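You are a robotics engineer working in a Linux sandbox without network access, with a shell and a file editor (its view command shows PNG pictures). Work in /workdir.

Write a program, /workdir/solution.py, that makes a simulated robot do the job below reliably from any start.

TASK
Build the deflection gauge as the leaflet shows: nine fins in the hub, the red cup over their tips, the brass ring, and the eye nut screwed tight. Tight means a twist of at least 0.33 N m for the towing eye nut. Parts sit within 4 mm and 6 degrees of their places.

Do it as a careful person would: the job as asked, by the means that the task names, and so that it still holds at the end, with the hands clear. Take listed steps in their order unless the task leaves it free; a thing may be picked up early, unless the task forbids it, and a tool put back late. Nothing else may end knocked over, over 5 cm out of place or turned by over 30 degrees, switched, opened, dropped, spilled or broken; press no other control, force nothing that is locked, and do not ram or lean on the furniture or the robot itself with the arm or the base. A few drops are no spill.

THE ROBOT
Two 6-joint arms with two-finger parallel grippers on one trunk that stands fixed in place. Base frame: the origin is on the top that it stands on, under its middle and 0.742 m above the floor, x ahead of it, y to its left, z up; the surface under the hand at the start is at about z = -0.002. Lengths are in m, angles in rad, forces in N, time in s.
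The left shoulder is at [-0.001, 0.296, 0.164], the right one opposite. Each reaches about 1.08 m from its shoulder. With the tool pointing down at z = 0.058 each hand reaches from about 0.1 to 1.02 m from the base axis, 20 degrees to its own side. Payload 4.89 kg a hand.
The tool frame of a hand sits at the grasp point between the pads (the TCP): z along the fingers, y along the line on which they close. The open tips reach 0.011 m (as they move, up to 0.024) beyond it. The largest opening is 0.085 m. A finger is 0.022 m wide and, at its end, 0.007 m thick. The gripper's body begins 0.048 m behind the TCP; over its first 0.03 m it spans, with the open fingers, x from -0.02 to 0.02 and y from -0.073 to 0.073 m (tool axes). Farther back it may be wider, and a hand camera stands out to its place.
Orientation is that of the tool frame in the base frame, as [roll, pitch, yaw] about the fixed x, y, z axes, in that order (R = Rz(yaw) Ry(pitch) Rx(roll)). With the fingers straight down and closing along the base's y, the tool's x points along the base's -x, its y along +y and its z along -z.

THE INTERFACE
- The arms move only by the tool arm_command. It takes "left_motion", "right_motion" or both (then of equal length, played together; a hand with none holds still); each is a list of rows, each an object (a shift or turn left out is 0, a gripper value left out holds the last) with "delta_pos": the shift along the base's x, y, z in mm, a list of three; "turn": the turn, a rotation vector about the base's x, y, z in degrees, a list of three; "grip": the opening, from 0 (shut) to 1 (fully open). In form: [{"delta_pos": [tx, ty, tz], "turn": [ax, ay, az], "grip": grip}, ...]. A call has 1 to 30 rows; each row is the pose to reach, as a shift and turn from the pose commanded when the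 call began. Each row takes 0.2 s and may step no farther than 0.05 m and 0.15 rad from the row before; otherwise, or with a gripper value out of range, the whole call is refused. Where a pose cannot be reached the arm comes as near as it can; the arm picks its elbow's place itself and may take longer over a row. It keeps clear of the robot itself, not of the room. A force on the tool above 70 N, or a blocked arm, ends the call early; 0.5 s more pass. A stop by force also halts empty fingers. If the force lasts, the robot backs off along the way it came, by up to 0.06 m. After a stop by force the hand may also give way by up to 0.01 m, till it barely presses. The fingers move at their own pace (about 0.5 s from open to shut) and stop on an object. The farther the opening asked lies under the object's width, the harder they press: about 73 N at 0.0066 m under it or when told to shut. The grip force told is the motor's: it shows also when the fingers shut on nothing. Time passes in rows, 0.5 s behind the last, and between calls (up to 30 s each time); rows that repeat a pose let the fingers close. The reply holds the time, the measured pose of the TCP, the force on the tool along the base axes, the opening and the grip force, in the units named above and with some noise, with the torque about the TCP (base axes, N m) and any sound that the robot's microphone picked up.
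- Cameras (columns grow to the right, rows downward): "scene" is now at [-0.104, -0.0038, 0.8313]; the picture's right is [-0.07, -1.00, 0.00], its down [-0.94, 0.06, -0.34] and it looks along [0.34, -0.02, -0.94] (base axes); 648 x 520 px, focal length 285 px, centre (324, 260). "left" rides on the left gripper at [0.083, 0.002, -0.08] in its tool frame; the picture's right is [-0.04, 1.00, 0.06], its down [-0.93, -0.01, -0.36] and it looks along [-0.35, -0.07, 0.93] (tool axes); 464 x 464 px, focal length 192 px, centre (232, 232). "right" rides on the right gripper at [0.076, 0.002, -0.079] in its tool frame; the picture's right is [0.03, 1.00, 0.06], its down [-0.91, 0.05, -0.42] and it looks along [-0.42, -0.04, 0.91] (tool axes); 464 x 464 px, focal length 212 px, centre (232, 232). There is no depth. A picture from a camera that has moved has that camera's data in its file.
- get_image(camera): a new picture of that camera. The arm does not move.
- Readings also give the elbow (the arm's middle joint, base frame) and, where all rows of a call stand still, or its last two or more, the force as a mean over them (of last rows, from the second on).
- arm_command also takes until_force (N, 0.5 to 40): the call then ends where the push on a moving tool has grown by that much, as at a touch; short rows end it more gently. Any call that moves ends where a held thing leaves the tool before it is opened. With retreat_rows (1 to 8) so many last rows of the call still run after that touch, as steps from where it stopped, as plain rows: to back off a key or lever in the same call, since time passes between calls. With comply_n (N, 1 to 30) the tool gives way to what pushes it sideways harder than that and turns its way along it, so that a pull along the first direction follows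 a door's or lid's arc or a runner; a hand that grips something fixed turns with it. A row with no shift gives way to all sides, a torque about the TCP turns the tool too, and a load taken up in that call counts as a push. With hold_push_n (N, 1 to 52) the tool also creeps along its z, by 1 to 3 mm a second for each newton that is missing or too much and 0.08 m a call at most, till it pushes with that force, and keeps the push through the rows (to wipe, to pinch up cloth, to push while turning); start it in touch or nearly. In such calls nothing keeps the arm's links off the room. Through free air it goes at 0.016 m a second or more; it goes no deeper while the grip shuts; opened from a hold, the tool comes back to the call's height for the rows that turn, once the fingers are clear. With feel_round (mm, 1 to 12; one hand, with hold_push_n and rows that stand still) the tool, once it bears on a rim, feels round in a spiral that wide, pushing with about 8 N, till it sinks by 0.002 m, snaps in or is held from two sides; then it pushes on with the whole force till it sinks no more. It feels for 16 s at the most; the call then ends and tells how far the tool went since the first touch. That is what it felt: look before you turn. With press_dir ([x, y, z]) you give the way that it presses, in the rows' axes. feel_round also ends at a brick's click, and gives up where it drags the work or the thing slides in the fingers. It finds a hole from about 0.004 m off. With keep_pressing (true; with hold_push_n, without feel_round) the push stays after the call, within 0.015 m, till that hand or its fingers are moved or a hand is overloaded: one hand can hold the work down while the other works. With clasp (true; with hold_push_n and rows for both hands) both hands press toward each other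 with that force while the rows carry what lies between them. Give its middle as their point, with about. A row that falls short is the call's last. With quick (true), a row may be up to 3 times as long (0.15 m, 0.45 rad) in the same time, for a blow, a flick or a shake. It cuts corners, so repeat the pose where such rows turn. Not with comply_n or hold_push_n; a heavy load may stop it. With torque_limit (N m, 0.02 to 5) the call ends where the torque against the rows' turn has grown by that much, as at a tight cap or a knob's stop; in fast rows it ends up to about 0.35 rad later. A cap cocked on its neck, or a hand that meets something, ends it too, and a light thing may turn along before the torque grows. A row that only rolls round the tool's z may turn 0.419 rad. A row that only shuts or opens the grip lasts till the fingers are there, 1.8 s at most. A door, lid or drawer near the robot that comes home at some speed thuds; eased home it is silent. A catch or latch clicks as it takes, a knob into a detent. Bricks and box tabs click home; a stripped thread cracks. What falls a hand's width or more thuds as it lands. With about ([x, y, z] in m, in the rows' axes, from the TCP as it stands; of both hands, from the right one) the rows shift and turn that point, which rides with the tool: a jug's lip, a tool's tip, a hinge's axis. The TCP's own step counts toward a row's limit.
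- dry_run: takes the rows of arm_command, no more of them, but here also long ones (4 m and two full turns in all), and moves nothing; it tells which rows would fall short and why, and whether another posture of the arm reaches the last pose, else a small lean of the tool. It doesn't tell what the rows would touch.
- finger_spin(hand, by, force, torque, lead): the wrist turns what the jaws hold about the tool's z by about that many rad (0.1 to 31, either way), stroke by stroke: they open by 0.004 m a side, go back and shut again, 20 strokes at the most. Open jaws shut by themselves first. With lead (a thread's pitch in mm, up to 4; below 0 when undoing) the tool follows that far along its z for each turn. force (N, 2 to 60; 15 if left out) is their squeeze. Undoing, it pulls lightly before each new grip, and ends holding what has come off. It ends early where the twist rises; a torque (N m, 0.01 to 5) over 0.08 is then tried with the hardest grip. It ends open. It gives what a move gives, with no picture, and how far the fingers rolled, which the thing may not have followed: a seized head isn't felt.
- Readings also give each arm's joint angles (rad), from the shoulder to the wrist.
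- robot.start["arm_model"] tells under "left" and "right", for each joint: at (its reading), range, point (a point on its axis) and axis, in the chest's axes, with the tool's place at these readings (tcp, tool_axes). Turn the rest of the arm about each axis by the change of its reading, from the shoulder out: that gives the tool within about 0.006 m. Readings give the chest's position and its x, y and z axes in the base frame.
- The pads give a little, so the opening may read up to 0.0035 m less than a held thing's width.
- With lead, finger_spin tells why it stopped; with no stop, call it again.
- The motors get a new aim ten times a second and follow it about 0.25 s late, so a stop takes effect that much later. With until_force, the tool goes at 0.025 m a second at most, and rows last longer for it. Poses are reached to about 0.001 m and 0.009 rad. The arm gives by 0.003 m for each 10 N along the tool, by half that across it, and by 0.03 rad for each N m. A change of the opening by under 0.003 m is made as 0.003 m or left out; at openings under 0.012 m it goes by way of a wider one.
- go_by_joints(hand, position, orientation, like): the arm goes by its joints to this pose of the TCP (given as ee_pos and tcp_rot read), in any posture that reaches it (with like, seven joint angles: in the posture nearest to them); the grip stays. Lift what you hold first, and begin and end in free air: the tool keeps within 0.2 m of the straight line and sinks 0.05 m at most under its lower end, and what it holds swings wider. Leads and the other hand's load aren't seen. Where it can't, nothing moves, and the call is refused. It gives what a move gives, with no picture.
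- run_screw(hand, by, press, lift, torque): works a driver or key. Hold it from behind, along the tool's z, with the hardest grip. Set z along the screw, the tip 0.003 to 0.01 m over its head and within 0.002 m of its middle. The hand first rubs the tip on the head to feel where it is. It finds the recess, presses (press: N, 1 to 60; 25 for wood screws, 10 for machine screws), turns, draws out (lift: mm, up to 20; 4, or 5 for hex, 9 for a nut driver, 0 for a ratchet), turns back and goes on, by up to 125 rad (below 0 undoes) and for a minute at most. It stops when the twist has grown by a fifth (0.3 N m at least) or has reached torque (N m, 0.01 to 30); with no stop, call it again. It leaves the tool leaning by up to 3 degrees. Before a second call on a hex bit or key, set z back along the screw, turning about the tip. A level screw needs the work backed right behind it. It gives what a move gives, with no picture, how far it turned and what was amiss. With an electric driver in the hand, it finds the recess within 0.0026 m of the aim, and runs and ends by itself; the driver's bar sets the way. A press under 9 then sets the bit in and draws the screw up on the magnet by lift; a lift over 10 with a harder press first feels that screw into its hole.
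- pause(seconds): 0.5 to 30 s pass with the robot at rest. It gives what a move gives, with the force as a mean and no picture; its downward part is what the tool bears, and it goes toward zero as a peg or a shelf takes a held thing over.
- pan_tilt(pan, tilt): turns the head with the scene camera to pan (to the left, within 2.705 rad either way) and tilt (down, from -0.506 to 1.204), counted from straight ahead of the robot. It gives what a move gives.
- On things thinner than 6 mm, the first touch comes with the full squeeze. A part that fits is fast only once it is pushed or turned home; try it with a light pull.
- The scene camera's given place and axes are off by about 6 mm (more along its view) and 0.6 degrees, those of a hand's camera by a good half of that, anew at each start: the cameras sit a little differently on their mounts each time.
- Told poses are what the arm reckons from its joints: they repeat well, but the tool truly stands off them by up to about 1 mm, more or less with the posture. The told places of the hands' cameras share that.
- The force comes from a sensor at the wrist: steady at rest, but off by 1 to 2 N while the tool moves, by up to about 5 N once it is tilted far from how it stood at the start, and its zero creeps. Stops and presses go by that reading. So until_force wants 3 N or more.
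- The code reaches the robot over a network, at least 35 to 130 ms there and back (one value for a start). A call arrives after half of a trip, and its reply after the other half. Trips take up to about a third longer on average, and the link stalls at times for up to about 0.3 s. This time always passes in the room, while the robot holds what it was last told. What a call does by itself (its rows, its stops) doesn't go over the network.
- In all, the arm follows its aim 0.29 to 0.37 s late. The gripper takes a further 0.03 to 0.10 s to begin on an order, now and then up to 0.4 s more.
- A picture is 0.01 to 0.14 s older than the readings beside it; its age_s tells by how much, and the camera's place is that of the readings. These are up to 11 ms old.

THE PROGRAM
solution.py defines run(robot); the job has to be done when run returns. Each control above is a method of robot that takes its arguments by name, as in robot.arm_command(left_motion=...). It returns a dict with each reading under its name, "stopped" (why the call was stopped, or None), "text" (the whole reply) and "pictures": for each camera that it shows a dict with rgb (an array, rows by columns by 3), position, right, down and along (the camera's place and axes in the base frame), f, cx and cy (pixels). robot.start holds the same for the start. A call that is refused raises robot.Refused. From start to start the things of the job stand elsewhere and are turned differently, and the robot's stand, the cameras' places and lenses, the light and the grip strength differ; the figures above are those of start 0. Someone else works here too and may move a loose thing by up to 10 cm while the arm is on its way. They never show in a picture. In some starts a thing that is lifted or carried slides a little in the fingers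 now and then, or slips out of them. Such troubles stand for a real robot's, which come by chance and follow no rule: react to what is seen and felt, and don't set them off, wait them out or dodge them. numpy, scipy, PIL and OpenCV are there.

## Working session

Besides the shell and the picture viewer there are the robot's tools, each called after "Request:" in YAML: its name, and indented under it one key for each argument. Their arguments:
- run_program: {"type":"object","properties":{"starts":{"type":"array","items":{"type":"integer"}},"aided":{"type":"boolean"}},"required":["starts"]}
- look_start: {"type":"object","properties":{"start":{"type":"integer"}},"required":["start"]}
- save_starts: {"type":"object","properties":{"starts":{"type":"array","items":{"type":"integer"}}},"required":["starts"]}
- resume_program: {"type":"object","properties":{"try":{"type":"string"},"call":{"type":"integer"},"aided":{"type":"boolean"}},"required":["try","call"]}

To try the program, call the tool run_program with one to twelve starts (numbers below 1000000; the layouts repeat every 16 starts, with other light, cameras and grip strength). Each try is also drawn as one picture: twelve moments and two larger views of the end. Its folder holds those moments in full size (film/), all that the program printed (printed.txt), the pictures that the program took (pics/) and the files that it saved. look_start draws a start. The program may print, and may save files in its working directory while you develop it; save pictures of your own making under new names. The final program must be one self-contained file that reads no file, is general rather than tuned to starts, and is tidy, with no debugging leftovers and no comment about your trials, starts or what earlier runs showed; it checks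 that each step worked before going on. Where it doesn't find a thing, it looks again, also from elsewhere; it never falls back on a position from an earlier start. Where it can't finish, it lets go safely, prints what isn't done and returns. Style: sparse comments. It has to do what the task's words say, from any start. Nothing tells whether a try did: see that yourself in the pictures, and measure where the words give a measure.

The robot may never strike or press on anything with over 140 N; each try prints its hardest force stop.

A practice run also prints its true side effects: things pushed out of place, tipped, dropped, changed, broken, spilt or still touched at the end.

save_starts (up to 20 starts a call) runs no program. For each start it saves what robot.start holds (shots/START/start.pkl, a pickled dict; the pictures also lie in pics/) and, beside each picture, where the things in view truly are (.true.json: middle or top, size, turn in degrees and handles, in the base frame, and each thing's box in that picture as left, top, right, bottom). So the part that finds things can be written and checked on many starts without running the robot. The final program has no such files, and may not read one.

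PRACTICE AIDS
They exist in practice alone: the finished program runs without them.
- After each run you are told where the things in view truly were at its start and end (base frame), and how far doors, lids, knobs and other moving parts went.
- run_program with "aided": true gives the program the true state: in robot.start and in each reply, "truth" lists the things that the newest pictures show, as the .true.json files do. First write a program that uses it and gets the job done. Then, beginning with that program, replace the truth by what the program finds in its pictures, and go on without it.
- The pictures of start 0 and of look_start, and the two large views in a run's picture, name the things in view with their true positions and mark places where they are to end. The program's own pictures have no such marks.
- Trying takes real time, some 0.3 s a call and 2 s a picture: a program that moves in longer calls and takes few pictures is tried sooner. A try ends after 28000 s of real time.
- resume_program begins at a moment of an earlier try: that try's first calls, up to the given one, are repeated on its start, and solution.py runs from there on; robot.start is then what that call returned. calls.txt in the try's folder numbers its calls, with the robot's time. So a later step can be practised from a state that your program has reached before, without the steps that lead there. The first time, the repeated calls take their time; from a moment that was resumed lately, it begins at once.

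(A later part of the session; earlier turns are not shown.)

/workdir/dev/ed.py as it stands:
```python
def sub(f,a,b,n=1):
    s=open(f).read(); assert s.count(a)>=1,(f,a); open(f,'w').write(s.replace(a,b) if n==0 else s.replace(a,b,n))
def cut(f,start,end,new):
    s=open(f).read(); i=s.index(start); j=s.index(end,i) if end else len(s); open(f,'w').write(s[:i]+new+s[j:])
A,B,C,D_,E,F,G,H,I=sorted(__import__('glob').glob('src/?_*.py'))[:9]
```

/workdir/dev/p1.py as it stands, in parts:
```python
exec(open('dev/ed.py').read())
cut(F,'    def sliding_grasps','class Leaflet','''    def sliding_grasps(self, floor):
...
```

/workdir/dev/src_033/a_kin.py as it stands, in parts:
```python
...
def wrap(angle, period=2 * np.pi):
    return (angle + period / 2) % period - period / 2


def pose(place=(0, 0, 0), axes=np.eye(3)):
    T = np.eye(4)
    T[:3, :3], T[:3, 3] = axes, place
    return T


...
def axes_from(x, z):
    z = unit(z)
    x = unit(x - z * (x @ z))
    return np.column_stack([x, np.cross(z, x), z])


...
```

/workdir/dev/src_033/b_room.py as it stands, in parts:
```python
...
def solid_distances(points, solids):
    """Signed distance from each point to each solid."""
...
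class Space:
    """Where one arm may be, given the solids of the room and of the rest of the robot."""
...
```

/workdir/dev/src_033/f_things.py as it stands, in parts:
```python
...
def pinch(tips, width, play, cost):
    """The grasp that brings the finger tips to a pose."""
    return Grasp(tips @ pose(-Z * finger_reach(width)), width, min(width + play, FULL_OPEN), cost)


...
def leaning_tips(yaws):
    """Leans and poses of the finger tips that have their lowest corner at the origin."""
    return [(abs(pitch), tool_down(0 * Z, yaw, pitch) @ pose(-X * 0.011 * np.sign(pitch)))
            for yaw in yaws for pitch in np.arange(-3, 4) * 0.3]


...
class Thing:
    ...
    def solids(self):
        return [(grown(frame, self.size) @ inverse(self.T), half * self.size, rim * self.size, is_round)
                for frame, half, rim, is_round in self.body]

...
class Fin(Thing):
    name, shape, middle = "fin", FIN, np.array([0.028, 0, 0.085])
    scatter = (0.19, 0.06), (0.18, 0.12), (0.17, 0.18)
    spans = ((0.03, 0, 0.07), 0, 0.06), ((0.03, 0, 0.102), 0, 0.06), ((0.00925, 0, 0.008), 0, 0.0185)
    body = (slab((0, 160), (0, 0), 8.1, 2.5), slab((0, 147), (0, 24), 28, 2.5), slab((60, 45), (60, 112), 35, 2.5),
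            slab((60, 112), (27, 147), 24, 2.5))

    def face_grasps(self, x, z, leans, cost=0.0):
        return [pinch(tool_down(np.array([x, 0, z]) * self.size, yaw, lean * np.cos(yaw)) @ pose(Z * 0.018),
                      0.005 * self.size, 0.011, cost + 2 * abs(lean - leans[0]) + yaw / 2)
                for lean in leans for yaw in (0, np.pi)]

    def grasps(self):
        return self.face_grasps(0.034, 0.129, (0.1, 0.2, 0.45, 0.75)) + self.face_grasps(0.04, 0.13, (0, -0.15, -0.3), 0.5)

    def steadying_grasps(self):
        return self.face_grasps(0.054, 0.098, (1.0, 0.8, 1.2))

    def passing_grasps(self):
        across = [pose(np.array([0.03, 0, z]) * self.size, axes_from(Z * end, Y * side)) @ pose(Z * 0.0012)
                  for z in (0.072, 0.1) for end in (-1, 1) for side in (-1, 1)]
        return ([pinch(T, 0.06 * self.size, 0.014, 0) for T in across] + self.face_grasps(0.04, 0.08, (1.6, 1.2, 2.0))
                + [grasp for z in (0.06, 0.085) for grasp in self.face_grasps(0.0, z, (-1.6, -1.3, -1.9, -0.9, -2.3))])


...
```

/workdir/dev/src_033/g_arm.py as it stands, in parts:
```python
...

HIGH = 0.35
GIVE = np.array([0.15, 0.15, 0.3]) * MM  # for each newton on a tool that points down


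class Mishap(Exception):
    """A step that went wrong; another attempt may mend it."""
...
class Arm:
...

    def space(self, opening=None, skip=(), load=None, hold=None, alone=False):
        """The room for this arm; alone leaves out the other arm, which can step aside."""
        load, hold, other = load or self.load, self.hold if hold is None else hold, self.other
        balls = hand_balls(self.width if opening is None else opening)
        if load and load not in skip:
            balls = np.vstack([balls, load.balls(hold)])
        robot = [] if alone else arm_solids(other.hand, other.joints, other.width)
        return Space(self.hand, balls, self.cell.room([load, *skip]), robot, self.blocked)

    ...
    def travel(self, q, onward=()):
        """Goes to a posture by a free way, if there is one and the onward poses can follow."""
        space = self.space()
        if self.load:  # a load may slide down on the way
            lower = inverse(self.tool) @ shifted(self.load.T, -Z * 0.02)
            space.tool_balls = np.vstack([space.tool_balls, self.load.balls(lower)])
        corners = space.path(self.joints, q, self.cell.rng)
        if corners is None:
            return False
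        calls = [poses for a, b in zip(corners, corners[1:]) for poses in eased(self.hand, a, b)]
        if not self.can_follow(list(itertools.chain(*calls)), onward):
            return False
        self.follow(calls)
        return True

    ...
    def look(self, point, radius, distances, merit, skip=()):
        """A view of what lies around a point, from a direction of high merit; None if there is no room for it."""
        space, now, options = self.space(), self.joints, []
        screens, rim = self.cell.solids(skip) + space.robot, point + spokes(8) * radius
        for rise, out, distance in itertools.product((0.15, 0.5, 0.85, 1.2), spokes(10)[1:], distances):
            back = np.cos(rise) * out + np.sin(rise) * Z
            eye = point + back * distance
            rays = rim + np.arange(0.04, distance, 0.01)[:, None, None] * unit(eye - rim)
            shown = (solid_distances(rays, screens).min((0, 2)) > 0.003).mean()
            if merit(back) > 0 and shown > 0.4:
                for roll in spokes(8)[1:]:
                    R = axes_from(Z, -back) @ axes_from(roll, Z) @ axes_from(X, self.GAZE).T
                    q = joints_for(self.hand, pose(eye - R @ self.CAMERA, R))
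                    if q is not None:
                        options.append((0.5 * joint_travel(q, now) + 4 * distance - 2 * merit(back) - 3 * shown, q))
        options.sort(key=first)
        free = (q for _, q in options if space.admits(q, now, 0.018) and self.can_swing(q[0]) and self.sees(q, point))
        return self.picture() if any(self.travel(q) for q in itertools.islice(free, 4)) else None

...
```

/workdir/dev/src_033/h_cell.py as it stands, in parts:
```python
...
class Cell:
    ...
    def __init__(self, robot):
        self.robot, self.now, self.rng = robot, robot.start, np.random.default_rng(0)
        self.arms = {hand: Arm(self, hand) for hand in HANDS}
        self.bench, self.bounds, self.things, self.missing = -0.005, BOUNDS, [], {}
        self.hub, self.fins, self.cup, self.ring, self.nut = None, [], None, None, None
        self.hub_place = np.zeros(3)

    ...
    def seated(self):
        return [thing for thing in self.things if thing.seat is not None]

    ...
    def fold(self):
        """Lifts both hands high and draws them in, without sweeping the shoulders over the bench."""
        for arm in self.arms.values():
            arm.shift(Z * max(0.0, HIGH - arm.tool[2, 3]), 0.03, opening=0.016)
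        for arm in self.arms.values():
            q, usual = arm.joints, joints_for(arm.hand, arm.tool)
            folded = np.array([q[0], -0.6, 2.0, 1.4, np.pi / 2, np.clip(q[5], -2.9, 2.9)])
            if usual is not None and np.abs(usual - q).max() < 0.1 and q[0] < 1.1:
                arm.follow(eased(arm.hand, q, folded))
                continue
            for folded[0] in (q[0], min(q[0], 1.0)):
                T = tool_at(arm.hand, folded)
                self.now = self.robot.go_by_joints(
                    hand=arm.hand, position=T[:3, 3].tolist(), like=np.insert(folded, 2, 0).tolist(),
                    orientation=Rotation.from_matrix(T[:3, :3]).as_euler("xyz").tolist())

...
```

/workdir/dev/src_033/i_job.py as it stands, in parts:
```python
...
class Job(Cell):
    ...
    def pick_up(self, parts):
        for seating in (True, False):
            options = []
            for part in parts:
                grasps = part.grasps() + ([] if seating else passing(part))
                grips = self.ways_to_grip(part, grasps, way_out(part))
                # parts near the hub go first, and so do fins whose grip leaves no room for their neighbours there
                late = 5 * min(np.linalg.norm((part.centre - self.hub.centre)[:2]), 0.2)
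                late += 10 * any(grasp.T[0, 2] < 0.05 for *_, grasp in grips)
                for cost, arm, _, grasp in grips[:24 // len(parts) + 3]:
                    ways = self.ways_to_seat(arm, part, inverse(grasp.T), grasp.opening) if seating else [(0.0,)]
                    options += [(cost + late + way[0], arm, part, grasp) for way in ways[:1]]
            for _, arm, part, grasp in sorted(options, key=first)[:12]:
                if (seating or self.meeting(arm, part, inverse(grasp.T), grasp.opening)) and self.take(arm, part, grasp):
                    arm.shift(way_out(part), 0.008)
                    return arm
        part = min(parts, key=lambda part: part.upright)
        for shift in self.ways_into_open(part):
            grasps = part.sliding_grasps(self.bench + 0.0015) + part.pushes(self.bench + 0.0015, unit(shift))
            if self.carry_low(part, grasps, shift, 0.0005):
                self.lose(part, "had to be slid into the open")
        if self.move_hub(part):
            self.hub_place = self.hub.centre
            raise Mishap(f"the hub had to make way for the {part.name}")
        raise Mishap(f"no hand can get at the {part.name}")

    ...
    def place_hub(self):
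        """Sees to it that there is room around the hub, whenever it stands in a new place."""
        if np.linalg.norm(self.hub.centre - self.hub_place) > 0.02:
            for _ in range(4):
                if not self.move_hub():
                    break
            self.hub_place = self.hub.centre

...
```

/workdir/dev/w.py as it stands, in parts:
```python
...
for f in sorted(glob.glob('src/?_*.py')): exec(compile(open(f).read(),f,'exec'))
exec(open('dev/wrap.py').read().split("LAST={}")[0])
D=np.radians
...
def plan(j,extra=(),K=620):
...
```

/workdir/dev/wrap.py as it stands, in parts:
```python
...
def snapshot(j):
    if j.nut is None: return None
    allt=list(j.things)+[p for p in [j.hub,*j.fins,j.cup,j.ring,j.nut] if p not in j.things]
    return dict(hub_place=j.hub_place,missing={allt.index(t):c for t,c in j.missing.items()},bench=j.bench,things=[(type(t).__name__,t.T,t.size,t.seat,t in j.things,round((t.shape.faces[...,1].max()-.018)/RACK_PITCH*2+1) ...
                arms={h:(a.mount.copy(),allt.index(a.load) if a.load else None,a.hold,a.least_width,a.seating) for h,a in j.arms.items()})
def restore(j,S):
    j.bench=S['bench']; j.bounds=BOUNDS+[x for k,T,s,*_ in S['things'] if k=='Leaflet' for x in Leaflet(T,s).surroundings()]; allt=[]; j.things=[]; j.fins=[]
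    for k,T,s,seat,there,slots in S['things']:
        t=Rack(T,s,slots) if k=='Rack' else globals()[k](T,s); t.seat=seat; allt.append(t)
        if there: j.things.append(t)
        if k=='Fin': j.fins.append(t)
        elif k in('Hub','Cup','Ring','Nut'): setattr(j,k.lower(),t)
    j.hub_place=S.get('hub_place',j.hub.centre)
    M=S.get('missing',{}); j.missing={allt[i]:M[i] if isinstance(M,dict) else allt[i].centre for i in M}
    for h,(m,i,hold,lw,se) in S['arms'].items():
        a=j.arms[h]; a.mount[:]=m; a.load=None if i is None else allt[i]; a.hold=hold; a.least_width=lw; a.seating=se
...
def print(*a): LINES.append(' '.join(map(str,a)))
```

View /workdir/dev/a.png

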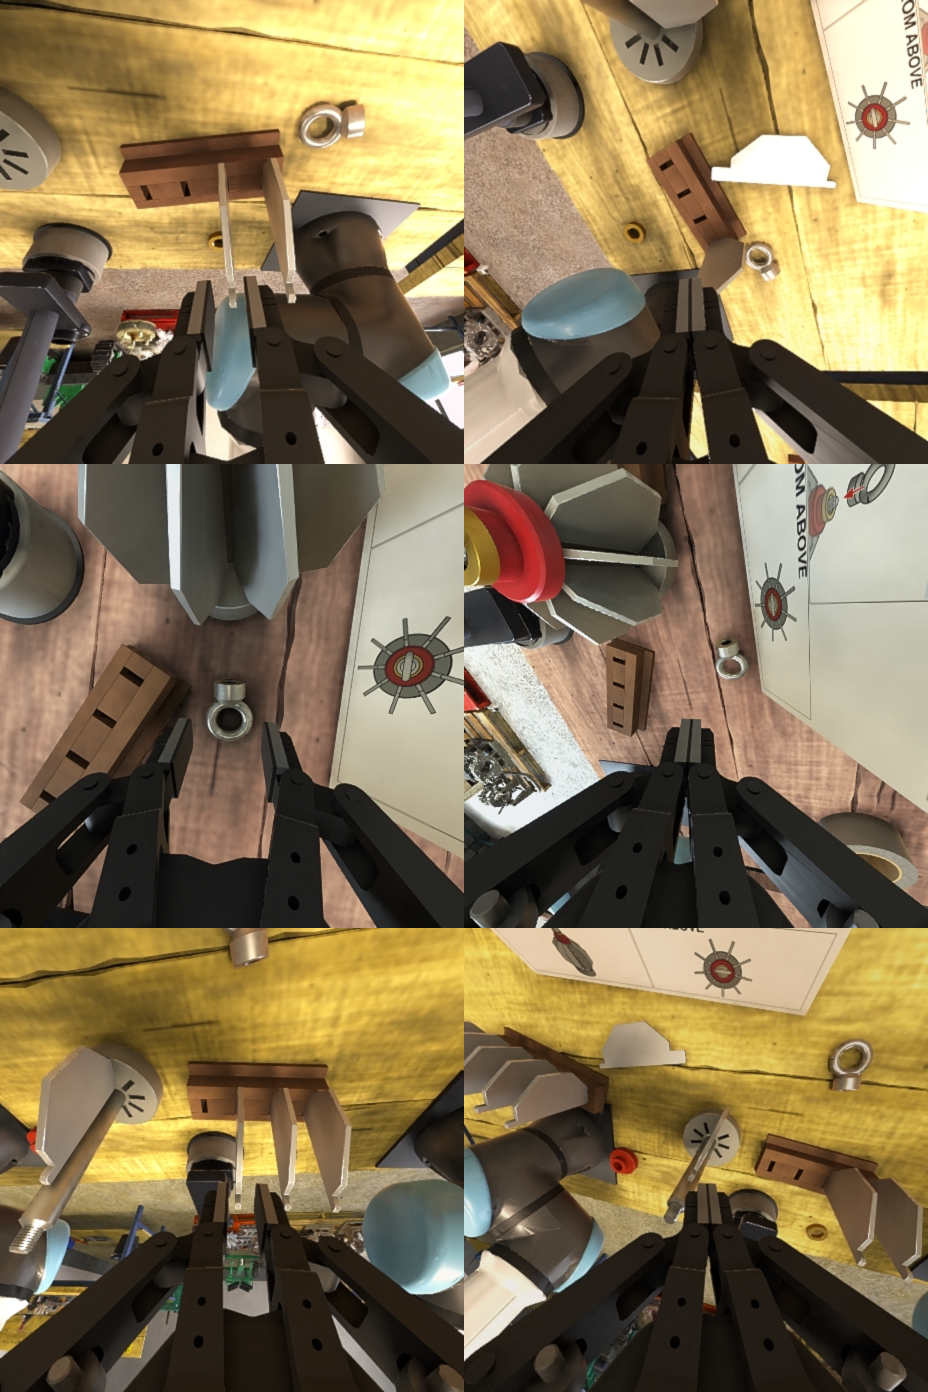

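```bash
cd /workdir; export OMP_NUM_THREADS=1 OPENBLAS_NUM_THREADS=1; cat dev/t6.py; grep -n "Trouble\|STEP" runs/033_start66/log.txt | tail -22 | cut -c1-150;  grep -n "Trouble\|STEP\|take\|find" runs/033_start74/log.txt | tail -42 | cut -c1-170
```

```text
# planning test: one part lying at random places
exec(open('dev/fake.py').read().replace("__main__","x"))
seed=int(sys.argv[1]); rng=np.random.default_rng(seed); kind=sys.argv[2]
def search(s,t): del s.missing[t]; s.things.append(t); [a.rise() for a in s.arms.values()]
Dry.search=search
for trial in range(int(sys.argv[3])):
    r=SURV[rng.integers(15)]; j=make(r); j.place_hub(); j.stand_back(); j.notes=[]
    order=[j.fins[i] for i in rng.permutation(9)]; n=8 if kind=='fin' else 9; k0=rng.integers(9)
    for k,f in enumerate(order[:n]): f.seat=grown(HUB_SEATS[(k0+k)%9],f.size); f.T=j.hub.T@f.seat
    part=order[n] if kind=='fin' else getattr(j,kind); home=part.centre
    for p in (j.cup,j.ring,j.nut)[:{'fin':0,'cup':0,'ring':1,'nut':2}[kind]]: p.seat=j.seats(p)[0][1]; p.T=j.hub.T@p.seat
    while True:
        c=home+(j.hub.centre-home)*rng.uniform()+rng.normal(0,.07,3)
        if kind=='fin':
            rest=[pose(Z*.0025,turn(X*np.pi/2)),pose(Z*.0025,turn(-X*np.pi/2)),pose(Z*.06,turn(Y*np.pi/2))][rng.integers(3)]
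        else: R=part.rests(); rest=R[int(rng.uniform()<.3)*(len(R)-1)][0]
        part.T=flat_pose(0,0,j.bench,rng.uniform(0,7))@grown(rest,part.size); part.T=shifted(part.T,(c-part.centre)*(1,1,0))
        if solid_distances(part.balls(part.T)[:,:3],j.solids([part])+FIXED).min()>0 and -0.04<c[0]<(.36 if r.endswith('13') else .5): break
    t0=time.time(); ok=False; T0=part.T
    for _ in range(7):
        try: j.fetch([part]); ok=True; break
        except Mishap as e:
            j.notes.append('<%s>'%str(e)[:22])
            if 'open' in str(e): j.search(part)
            elif 'make way' not in str(e): break
    print('OK ' if ok else 'BAD',r[14:],c[:2],'z %.3f'%apply(T0,part.middle*part.size)[2],''.join(j.notes),'cpu %d'%(time.time()-t0),flush=True)
75: 196  428.1 STEP fin 8 cpu 88
79:Trouble: the fin slipped out of the fingers.
94: 241  497.3 STEP fin 9 cpu 91
108: 271  554.2 STEP the red cup cpu 93
111: 284  576.5 STEP drop red cup [0.1572 0.0971 0.2073]
112:Trouble: the red cup slipped out of the fingers.
122:Trouble: the hub had to make way for the red cup.
138: 364  741.1 STEP the brass ring cpu 124
142:Trouble: the brass ring slipped out of the fingers.
155: 403  808.7 STEP drop brass ring [ 0.1759 -0.247   0.0502]
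156:Trouble: the brass ring slipped out of the fingers.
187: 477  920.2 STEP tightening the eye nut cpu 148
190: 491  946.9 STEP drop eye nut [ 0.2287 -0.2224  0.1391]
192:Trouble: the eye nut slipped out of the fingers.
217:Trouble: no free hand can get at the fin on the hub.
223:Trouble: no free hand can get at the fin on the hub.
229:Trouble: no free hand can get at the fin on the hub.
235:Trouble: no free hand can get at the fin on the hub.
241:Trouble: no free hand can get at the fin on the hub.
247:Trouble: no free hand can get at the fin on the hub.
253:Trouble: no free hand can get at the fin on the hub.
259:Trouble: no free hand can get at the fin on the hub.
130: 358  745.2 STEP fin 8 cpu 164
132: 366  758.8  take right fin True cost 2.30 [ 0.2823 -0.0183 -0.0038] w 0.0/0.0 F [ 0.  -0.1 -1. ] 36.9
133:Trouble: the fin had to be slid into the open.
137: 385  786.6   find fin worth 0.64 pic 71 [ 0.3084 -0.0622 -0.0031] TRUE-own [-0.4  0.1 -1.8] tilt 90/90
140: 391  809.6   find fin worth 0.65 pic 73 [ 0.3083 -0.0625 -0.0032] TRUE-own [-0.4  0.2 -1.5] tilt 90/90
142: 403  840.4  take left fin True cost 0.00 [ 0.3087 -0.0638 -0.0036] w 60.4/59.7 F [0.9 0.1 0.9] 45.3
146: 417  874.5  take right fin True cost 0.80 [0.2464 0.125  0.168 ] w 5.2/5.0 F [ 0.4  0.2 -0.2] 43.5
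162: 449  924.5 STEP fin 9 cpu 195
164: 455  937.1  take right fin True cost 2.90 [ 0.3464  0.1106 -0.0035] w 0.0/0.0 F [ 2.5 -1.2 -0.6] 36.5
165:Trouble: the fin had to be slid into the open.
169: 471  964.1   find fin worth 0.66 pic 86 [ 0.3362  0.0748 -0.0032] TRUE-own [-0.7  0.2 -1.1] tilt 90/90
172: 477  985.2   find fin worth 0.65 pic 88 [ 0.336   0.0747 -0.0034] TRUE-own [-0.8  0.3 -0.9] tilt 90/90
174: 486 1009.3  take left fin True cost 2.00 [ 0.337   0.073  -0.0036] w 0.0/0.0 F [1.  0.2 0.2] 33.4
175:Trouble: the fin had to be slid into the open.
179: 503 1041.1   find fin worth 0.75 pic 92 [ 0.3296  0.0521 -0.0039] TRUE-own [0.8 0.8 0.3] tilt 90/90
182: 510 1065.1   find fin worth 0.66 pic 94 [ 0.3296  0.0524 -0.0038] TRUE-own [0.8 0.8 0. ] tilt 90/90
184: 517 1085.4  take right fin True cost 2.90 [ 0.3285  0.0533 -0.0039] w 0.0/0.0 F [ 1.6 -1.3 -0.8] 37.2
185:Trouble: the fin had to be slid into the open.
189: 532 1111.2   find fin worth 0.65 pic 98 [ 0.3265  0.0431 -0.0035] TRUE-own [-0.7  0.5 -1.5] tilt 90/90
192: 538 1131.9   find fin worth 0.66 pic 100 [ 0.3266  0.0432 -0.0036] TRUE-own [-0.6  0.5 -1.6] tilt 90/90
194: 544 1149.3  take right fin True cost 2.60 [ 0.327   0.0423 -0.0037] w 0.0/0.0 F [ 1.2 -0.6  0. ] 36.9
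195:Trouble: the fin had to be slid into the open.
199: 559 1171.2   find fin worth 0.67 pic 104 [ 0.3252  0.0366 -0.0031] TRUE-own [-0.9  0.1 -0.9] tilt 90/90
202: 565 1191.8   find fin worth 0.68 pic 106 [ 0.3253  0.0369 -0.0029] TRUE-own [-0.9 -0.1 -1.2] tilt 90/90
204: 572 1210.8  take left fin True cost 2.30 [ 0.3253  0.0354 -0.0034] w 0.0/0.0 F [1.1 1.8 0.8] 33.6
205:Trouble: the fin had to be slid into the open.
209: 590 1235.3   find fin worth 0.69 pic 110 [ 0.3277  0.0613 -0.0034] TRUE-own [0.8 0.4 0.1] tilt 90/90
212: 597 1262.2   find fin worth 0.69 pic 112 [ 0.3277  0.0606 -0.0032] TRUE-own [1.  0.3 0.8] tilt 90/89
214: 603 1279.0  take left fin True cost 2.60 [ 0.3269  0.0617 -0.0032] w 0.0/0.0 F [-0.2  1.3 -0.7] 34.0
215:Trouble: the fin had to be slid into the open.
219: 618 1302.1   find fin worth 0.75 pic 116 [ 0.3206  0.0663 -0.0031] TRUE-own [0.6 0.2 0.8] tilt 90/89
222: 625 1324.4   find fin worth 0.70 pic 118 [ 0.3201  0.066  -0.0044] TRUE-own [0.2 1.4 1.3] tilt 90/89
224: 633 1347.1  take left fin True cost 0.30 [ 0.3216  0.067  -0.0043] w 18.8/18.4 F [0.5 1.2 1. ] 45.9
225:Trouble: the fin had to be slid into the open.
229: 651 1375.6   find fin worth 0.58 pic 122 [ 0.3202  0.0958 -0.004 ] TRUE-own [0.1 1.  0.5] tilt 90/89
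232: 660 1407.4   find fin worth 0.62 pic 124 [ 0.3199  0.0952 -0.0027] TRUE-own [-0.  -0.4  1.1] tilt 90/90
234: 667 1426.0  take left fin True cost 0.30 [ 0.3205  0.0958 -0.0028] w 18.8/18.4 F [0.7 1.3 1. ] 45.8
235:Trouble: the fin had to be slid into the open.
239: 687 1457.2   find fin worth 0.58 pic 128 [ 0.3203  0.1254 -0.0032] TRUE-own [0.3 0.3 0.8] tilt 90/88
242: 694 1483.2   find fin worth 0.57 pic 130 [ 0.3202  0.1256 -0.0038] TRUE-own [0.2 0.8 0.7] tilt 90/89
244: 700 1499.1  take left fin True cost 0.30 [ 0.3211  0.1261 -0.0039] w 18.8/18.4 F [0.7 1.6 0.6] 45.6
245:Trouble: the fin had to be slid into the open.
```

```bash
cd /workdir; export OMP_NUM_THREADS=1 OPENBLAS_NUM_THREADS=1; python - <<'E'
s=open('dev/t6.py').read()
s=s.replace("    t0=time.time(); ok=False; T0=part.T\n","    t0=time.time(); ok=False; T0=part.T\n    if len(sys.argv)>4 and str(trial) not in sys.argv[4].split(','): continue\n    im0=plan(j)\n")
s=s.replace("print('OK ' if ok else 'BAD',","cv2.imwrite('/tmp/t6_%d_%d.png'%(seed,trial),np.hstack([im0,plan(j)])[80:450,:,::-1]); print('OK ' if ok else 'BAD',trial,")
s=s.replace("seed=int","_w=open('dev/w.py').read(); exec(_w[_w.index('def plan'):_w.index('def last_state')])\nseed=int")
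open('dev/t6.py','w').write(s)
E
(timeout 560 python dev/t6.py 1 fin 60 > /tmp/f1.txt 2>&1 &  timeout 560 python dev/t6.py 2 fin 60 > /tmp/f2.txt 2>&1; wait); cat /tmp/f1.txt /tmp/f2.txt | cut -c1-3 | sort | uniq -c; grep -h "BAD\|<" /tmp/f1.txt /tmp/f2.txt | sed 's/the fin had to be slid/S/g; s/the hub had to make wa/H/g' | cut -c1-170
```

```text
     14 BAD
    106 OK 
BAD 0 7 [0.099 0.048] z -0.004 R2.9<S>R<H><no hand can get at the> cpu 9
OK  3 9 [ 0.077 -0.053] z 0.001 L2.6<S>L<H>L2.6<S>LR0.2 cpu 8
OK  4 10 [ 0.201 -0.227] z -0.003 R<S>LR cpu 4
OK  7 11 [0.198 0.131] z -0.001 L0.6<S>RL0.7 cpu 1
OK  8 9 [0.207 0.086] z 0.001 L0.3<S>LR1.6 cpu 1
OK  10 5 [0.098 0.094] z 0.000 R0.6<S>RL1.6 cpu 1
OK  12 11 [ 0.165 -0.026] z 0.026 L<H>LR0.2 cpu 2
OK  16 6 [0.239 0.104] z -0.002 L<H>LR cpu 4
OK  17 3 [0.234 0.085] z 0.022 R<H>RL0.8 cpu 4
BAD 18 5 [0.074 0.055] z 0.000 R2.6<S>L<H><no hand can get at the> cpu 5
BAD 23 3 [ 0.1   -0.022] z -0.007 L2.9<S>L<S>L<S>L<S>L<S>L<S>L<S> cpu 3
OK  25 1 [0.098 0.008] z -0.002 R2.6<S>L0.3<S>L0.3<S>L0.3<S>RL1.6 cpu 5
OK  26 7 [0.154 0.178] z -0.004 R2.9<S>R<H>LR1.6 cpu 8
BAD 28 5 [0.088 0.007] z 0.000 <no hand can get at the> cpu 3
BAD 29 1 [ 0.088 -0.008] z -0.002 L<H><no hand can get at the> cpu 5
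OK  32 13 [0.144 0.196] z -0.002 R0.6<S>R2.3!R2.3<S>L0.9<S>RLR0.5 cpu 3
OK  33 10 [0.134 0.049] z -0.003 L<H>LR0.2 cpu 5
OK  34 9 [ 0.285 -0.409] z 0.001 L0.3<S>LR1.6 cpu 2
OK  39 11 [ 0.195 -0.212] z -0.001 R<S>RL0.7 cpu 1
OK  43 7 [0.24  0.085] z -0.004 R0.3<S>RL1.3 cpu 1
OK  44 13 [0.091 0.004] z 0.025 R2.9<S>R1.4L0.7 cpu 2
BAD 45 13 [0.118 0.013] z 0.025 R2.6<S>L<H><no hand can get at the> cpu 5
OK  49 0 [ 0.307 -0.026] z 0.000 L0.6<S>LR0.5 cpu 1
BAD 51 3 [0.216 0.066] z 0.022 <no hand can get at the> cpu 1
OK  54 11 [ 0.195 -0.057] z -0.001 L2.6<S>LR0.7 cpu 3
OK  58 7 [0.14  0.012] z -0.004 L<H>R0.6<S>RL0.5 cpu 6
OK  59 18 [0.301 0.117] z -0.000 L0.3<S>R0.6<S>RL1.3 cpu 2
OK  1 15 [0.255 0.035] z -0.002 L0.9<S>RL1.6 cpu 2
OK  2 8 [0.245 0.089] z 0.000 R0.3<S>R0.3<S>RL0.5 cpu 1
OK  3 1 [0.182 0.191] z -0.002 L0.3<S>LR1.3 cpu 2
OK  4 4 [0.109 0.055] z -0.005 R<H>LR0.7 cpu 4
BAD 6 8 [0.048 0.075] z 0.000 R2.6<S>R2.9<S>L2.9<S>R2.6<S>L2.9<S>R2.6<S>L2.9<S> cpu 7
OK  7 3 [0.143 0.192] z -0.007 R<H>RL0.5 cpu 3
OK  9 14 [ 0.241 -0.028] z 0.025 L<H>LR0.8 cpu 2
OK  10 1 [0.201 0.105] z -0.002 R2.9<S>R2.6<S>LR0.7 cpu 3
OK  11 9 [ 0.241 -0.415] z 0.001 R2.3<S>LR0.7 cpu 1
BAD 12 5 [0.245 0.002] z 0.000 R0.3<S>R<S><no hand can get at the> cpu 4
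OK  14 9 [ 0.1  -0.09] z 0.001 L0.3<S>LR0.7 cpu 2
OK  15 7 [0.156 0.032] z -0.004 L<H>L2.3<S>RL1.3 cpu 6
OK  23 8 [0.206 0.018] z 0.000 R<H>RL1.3 cpu 5
OK  24 11 [ 0.128 -0.123] z -0.001 R2.3<S>LR0.2 cpu 4
OK  25 1 [0.254 0.102] z 0.029 L2.3<S>L<H>LR0.8 cpu 4
OK  26 11 [0.271 0.071] z -0.001 L2.6<S>R0.3<S>RL0.8 cpu 3
OK  28 8 [0.173 0.044] z 0.000 R<H>L2.6<S>RL0.2 cpu 6
OK  30 0 [0.248 0.145] z 0.000 L0.3<S>LR1.3 cpu 3
BAD 31 11 [ 0.175 -0.14 ] z -0.001 L<H><no hand can get at the> cpu 10
OK  32 8 [0.269 0.05 ] z 0.000 R2.6<S>R0.6<S>L2.0<S>LR0.2 cpu 3
OK  34 6 [0.221 0.051] z 0.028 L<H>LR0.5 cpu 3
BAD 36 5 [0.089 0.054] z 0.000 L<H><no hand can get at the> cpu 3
OK  37 9 [0.246 0.037] z 0.001 L<H>L0.3<S>LR1.6 cpu 5
OK  43 15 [0.186 0.095] z -0.002 R2.9<S>LR1.3 cpu 4
OK  44 0 [0.239 0.268] z 0.000 R0.3<S>RL cpu 1
BAD 45 5 [0.095 0.039] z 0.028 L<H><no hand can get at the> cpu 1
OK  47 0 [ 0.143 -0.016] z 0.030 L<H>LR0.8 cpu 2
OK  48 4 [0.177 0.115] z -0.005 R<H>RL1.3 cpu 4
BAD 49 5 [ 0.233 -0.043] z 0.000 L2.6<S><no hand can get at the> cpu 5
OK  51 15 [0.25  0.085] z -0.002 R0.6<S>LR0.5 cpu 2
OK  54 11 [ 0.261 -0.009] z 0.026 L2.6<S>LR0.5 cpu 3
OK  55 15 [0.113 0.131] z -0.002 L0.9<S>RL1.6 cpu 1
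OK  56 8 [0.242 0.104] z 0.027 R<H>RL0.5 cpu 3
BAD 58 14 [ 0.289 -0.353] z -0.005 L2.0<S>L2.6<S><no hand can get at the> cpu 1
OK  59 0 [0.135 0.01 ] z 0.030 L<H>L2.3<S>LR0.5 cpu 2
```

```bash
cd /workdir; python - <<'E'
import cv2,numpy as np
L=['1_0','1_18','1_23','1_28','1_29','1_45','1_51','2_6','2_12','2_31','2_36','2_45','2_49','2_58']
ims=[]
for n in L:
    im=cv2.imread('/tmp/t6_%s.png'%n); w=im.shape[1]//2; im=np.hstack([im[:,90:w-90],im[:,w+90:-90]]); im=cv2.resize(im,None,fx=.62,fy=.62,interpolation=cv2.INTER_AREA); cv2.putText(im,n,(5,15),0,.5,(0,0,255)); im[:,-2:]=0; im[-2:]=0; ims.append(im)
cv2.imwrite('dev/a.png',np.vstack([np.hstack(ims[i:i+2]) for i in range(0,14,2)]))
E
```

```text
(no output)
```

View /workdir/dev/a.png

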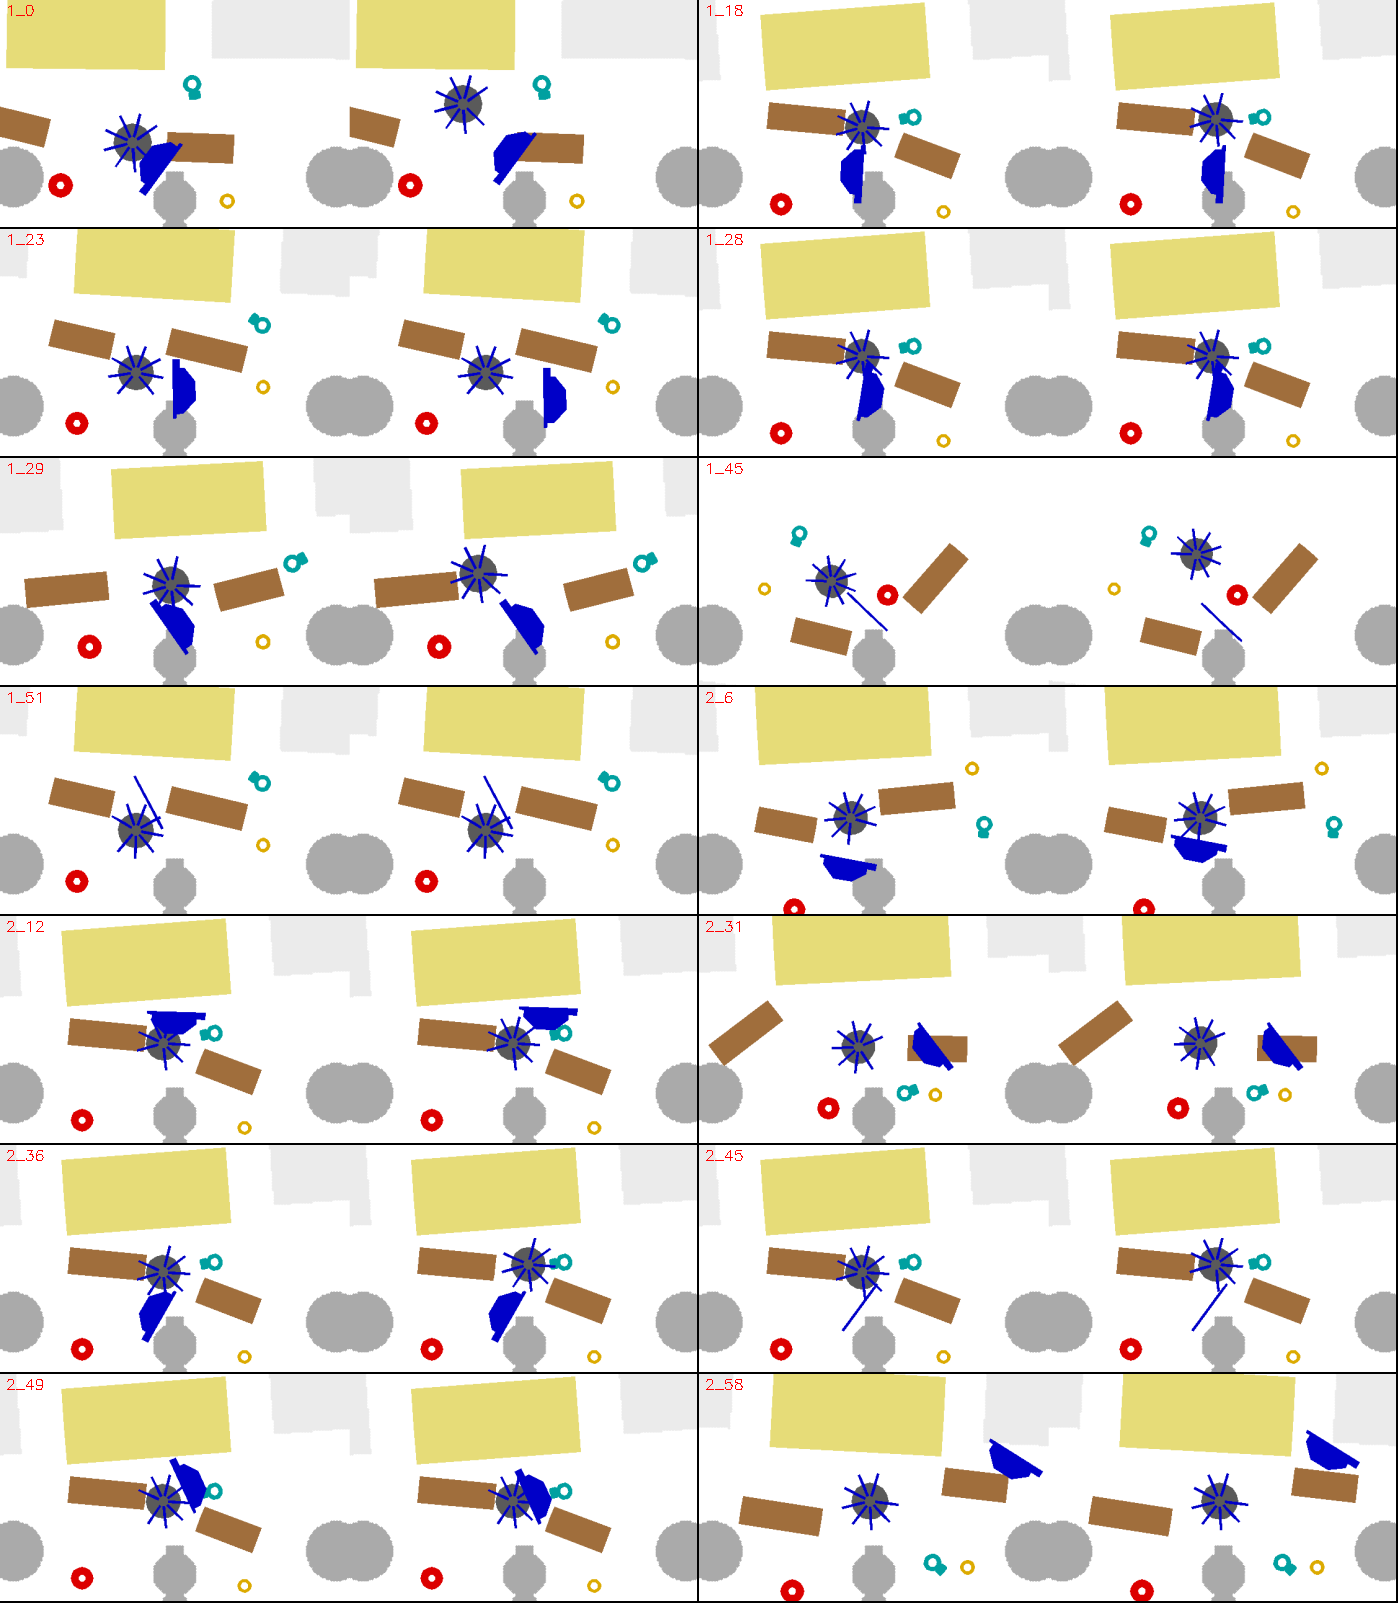

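```bash
cd /workdir; export OMP_NUM_THREADS=1 OPENBLAS_NUM_THREADS=1; python - <<'E'
exec(open('dev/ed.py').read())
sub(I,'''        for seating in (True, False):
            options = []
            for part in parts:
''','''        for upright, seating in itertools.product((False, True), (True, False)):  # what has fallen over goes first
            options = []
            for part in (part for part in parts if part.upright == upright):
''')
sub(I,"grips[:24 // len(parts) + 3]","grips[:24 // len(parts) + 3 if upright else 27]")
sub(I,'''            self.hub_place = self.hub.centre
            raise Mishap(f"the hub had''','''            self.made_way_for = part
            raise Mishap(f"the hub had''')
sub(I,"        if np.linalg.norm(self.hub.centre - self.hub_place) > 0.02:","        if self.made_way_for in (None, *self.seated()) and np.linalg.norm(self.hub.centre - self.hub_place) > 0.02:")
sub(H,"        self.hub_place = np.zeros(3)","        self.hub_place, self.made_way_for = np.zeros(3), None")
cut(F,'''        across = [pose(np.array([0.03''','''                + [grasp for z in (0.06''','''        flats = [(pose(np.multiply(middle, self.size), axes_from(Z, Y * side)) @ pose(-Z * 0.0012), width)
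                 for middle, _, width in self.spans for side in (-1, 1)]
        return ([pinch(flat @ T, width * self.size, 0.014, 3 * lean + (width < 0.03))
                 for flat, width in flats for lean, T in leaning_tips((0, np.pi)) if lean < 0.7]
                + self.face_grasps(0.04, 0.08, (1.6, 1.2, 2.0))
''')
sub(F,"spans = ((0.03, 0, 0.07), 0, 0.06), ((0.03, 0, 0.102), 0, 0.06), ((0.00925, 0, 0.008), 0, 0.0185)","spans = ((0.03, 0, 0.072), 0, 0.06), ((0.03, 0, 0.1), 0, 0.06), ((0.00925, 0, 0.009), 0, 0.0185)")
# wide berth for the other arm
sub(G,'''    def space(self, opening=None, skip=(), load=None, hold=None, alone=False):''','''    def space(self, opening=None, skip=(), load=None, hold=None, alone=False, berth=0.0):''')
sub(G,'''        return Space(self.hand, balls, self.cell.room''','''        robot = [(frame, half, rim + berth, is_round) for frame, half, rim, is_round in robot]
        return Space(self.hand, balls, self.cell.room''')
sub(G,'''        space = self.space()
        if self.load:  # a load''','''        space = self.space(berth=BERTH)
        if self.load:  # a load''')
sub(G,"HIGH = 0.35\n","HIGH = 0.35\nBERTH = 0.02  # arms that pass each other more closely are steered aside by the robot\n")
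sub(G,'''        space, now, options = self.space(), self.joints, []
        screens, rim = self.cell.solids(skip) + space.robot, point''','''        space, now, options = self.space(berth=BERTH / 2), self.joints, []
        screens, rim = self.cell.solids(skip) + self.space().robot, point''')
sub(H,'''            if usual is not None and np.abs''','''            if f"{arm.hand} upper arm leant" in self.now["text"] and abs(q[0]) < 0.5:
                folded[0] += 0.2
            if usual is not None and np.abs''')
sub('dev/wrap.py',"return dict(hub_place=j.hub_place,","return dict(made=allt.index(j.made_way_for) if j.made_way_for else None,hub_place=j.hub_place,")
sub('dev/wrap.py',"    j.hub_place=S.get(","    j.made_way_for=None if S.get('made') is None else allt[S['made']]\n    j.hub_place=S.get(")
sub('dev/t6.py',"j.solids([part])+FIXED).min()>0 and","j.solids([part])+FIXED).min()>0 and solid_distances(part.centre,j.solids([part])).min()>0 and")
E
sed -i 's/ and solid_distances(part.centre,j.solids(\[part\])).min()>0 and/ and/' dev/t6.py
(timeout 560 python dev/t6.py 1 fin 60 > /tmp/g1.txt 2>&1 &  timeout 560 python dev/t6.py 2 fin 60 > /tmp/g2.txt 2>&1; wait); cat /tmp/g1.txt /tmp/g2.txt | cut -c1-3 | sort | uniq -c; grep -h "BAD\|<" /tmp/g1.txt /tmp/g2.txt | sed 's/the fin had to be slid/S/g; s/the hub had to make wa/H/g' | cut -c1-170
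```

```text
     14 BAD
    106 OK 
BAD 0 7 [0.099 0.048] z -0.004 R2.9<S>R<H><no hand can get at the> cpu 10
OK  3 9 [ 0.077 -0.053] z 0.001 L2.6<S>L<H>L2.6<S>LR cpu 12
OK  7 11 [0.198 0.131] z -0.001 L0.6<S>RL0.7 cpu 2
OK  10 5 [0.098 0.094] z 0.000 R0.6<S>RL cpu 1
OK  12 11 [ 0.165 -0.026] z 0.026 L<H>LR0.2 cpu 2
OK  16 6 [0.239 0.104] z -0.002 L<H>LR cpu 5
OK  17 3 [0.234 0.085] z 0.022 R<H>RL0.8 cpu 4
BAD 18 5 [0.074 0.055] z 0.000 R2.6<S>L<H><no hand can get at the> cpu 6
OK  23 3 [ 0.1   -0.022] z -0.007 L2.9<S>L1.0R0.2 cpu 1
OK  25 1 [0.098 0.008] z -0.002 R2.6<S>L1.9R0.7 cpu 3
BAD 26 7 [0.154 0.178] z -0.004 R1.9<the fin cannot be pass> cpu 6
BAD 28 5 [0.088 0.007] z 0.000 <no hand can get at the> cpu 3
BAD 29 1 [ 0.088 -0.008] z -0.002 L<H><no hand can get at the> cpu 5
BAD 32 13 [0.144 0.196] z -0.002 R1.8L1.8R1.8L1.6R1.6<neither hand can bring> cpu 3
OK  33 10 [0.134 0.049] z -0.003 L<H>LR0.2 cpu 5
BAD 43 7 [0.24  0.085] z -0.004 R1.8<the fin cannot be pass> cpu 7
OK  44 13 [0.091 0.004] z 0.025 R2.9<S>R1.4L0.7 cpu 2
BAD 51 3 [0.216 0.066] z 0.022 <no hand can get at the> cpu 1
OK  54 11 [ 0.195 -0.057] z -0.001 L2.6<S>LR1.3 cpu 3
OK  58 7 [0.14  0.012] z -0.004 L<H>R2.8L0.5 cpu 4
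OK  1 15 [0.255 0.035] z -0.002 L0.9<S>RL1.6 cpu 2
OK  4 4 [0.109 0.055] z -0.005 R<H>L0.9R1.6 cpu 5
BAD 6 8 [0.048 0.075] z 0.000 R2.6<S>R2.9<S>L2.9<S>R2.6<S>L2.9<S>R2.6<S>L2.9<S> cpu 8
OK  7 3 [0.143 0.192] z -0.007 R<H>R0.9L1.6 cpu 3
OK  9 14 [ 0.241 -0.028] z 0.025 L<H>LR0.8 cpu 2
OK  10 1 [0.201 0.105] z -0.002 R2.9<S>R2.6<S>LR0.7 cpu 3
BAD 12 5 [0.245 0.002] z 0.000 L1.0<the fin cannot be pass> cpu 5
OK  15 7 [0.156 0.032] z -0.004 L<H>L2.3<S>RL1.3 cpu 6
OK  23 8 [0.206 0.018] z 0.000 R<H>RL1.3 cpu 5
OK  25 1 [0.254 0.102] z 0.029 L2.3<S>L<H>LR0.8 cpu 5
OK  28 8 [0.173 0.044] z 0.000 R<H>L2.6<S>RL1.6 cpu 6
BAD 31 11 [ 0.175 -0.14 ] z -0.001 L<H><no hand can get at the> cpu 9
OK  32 8 [0.269 0.05 ] z 0.000 R2.6<S>R2.8L0.5 cpu 4
OK  34 6 [0.221 0.051] z 0.028 L<H>LR0.5 cpu 3
BAD 36 5 [0.089 0.054] z 0.000 L<H><no hand can get at the> cpu 3
OK  37 9 [0.246 0.037] z 0.001 L<H>L1.0R0.8 cpu 5
OK  43 15 [0.186 0.095] z -0.002 R2.9<S>LR0.7 cpu 4
BAD 45 5 [0.095 0.039] z 0.028 L<H><no hand can get at the> cpu 1
OK  47 0 [ 0.143 -0.016] z 0.030 L<H>LR0.2 cpu 2
OK  48 4 [0.177 0.115] z -0.005 R<H>RL1.3 cpu 5
BAD 49 5 [ 0.233 -0.043] z 0.000 L2.6<S><no hand can get at the> cpu 5
OK  51 15 [0.25  0.085] z -0.002 R0.6<S>LR0.2 cpu 3
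OK  54 11 [ 0.261 -0.009] z 0.026 L2.6<S>LR1.6 cpu 3
OK  56 8 [0.242 0.104] z 0.027 R<H>RL0.5 cpu 3
OK  59 0 [0.135 0.01 ] z 0.030 L<H>L2.3<S>LR0.5 cpu 2
```

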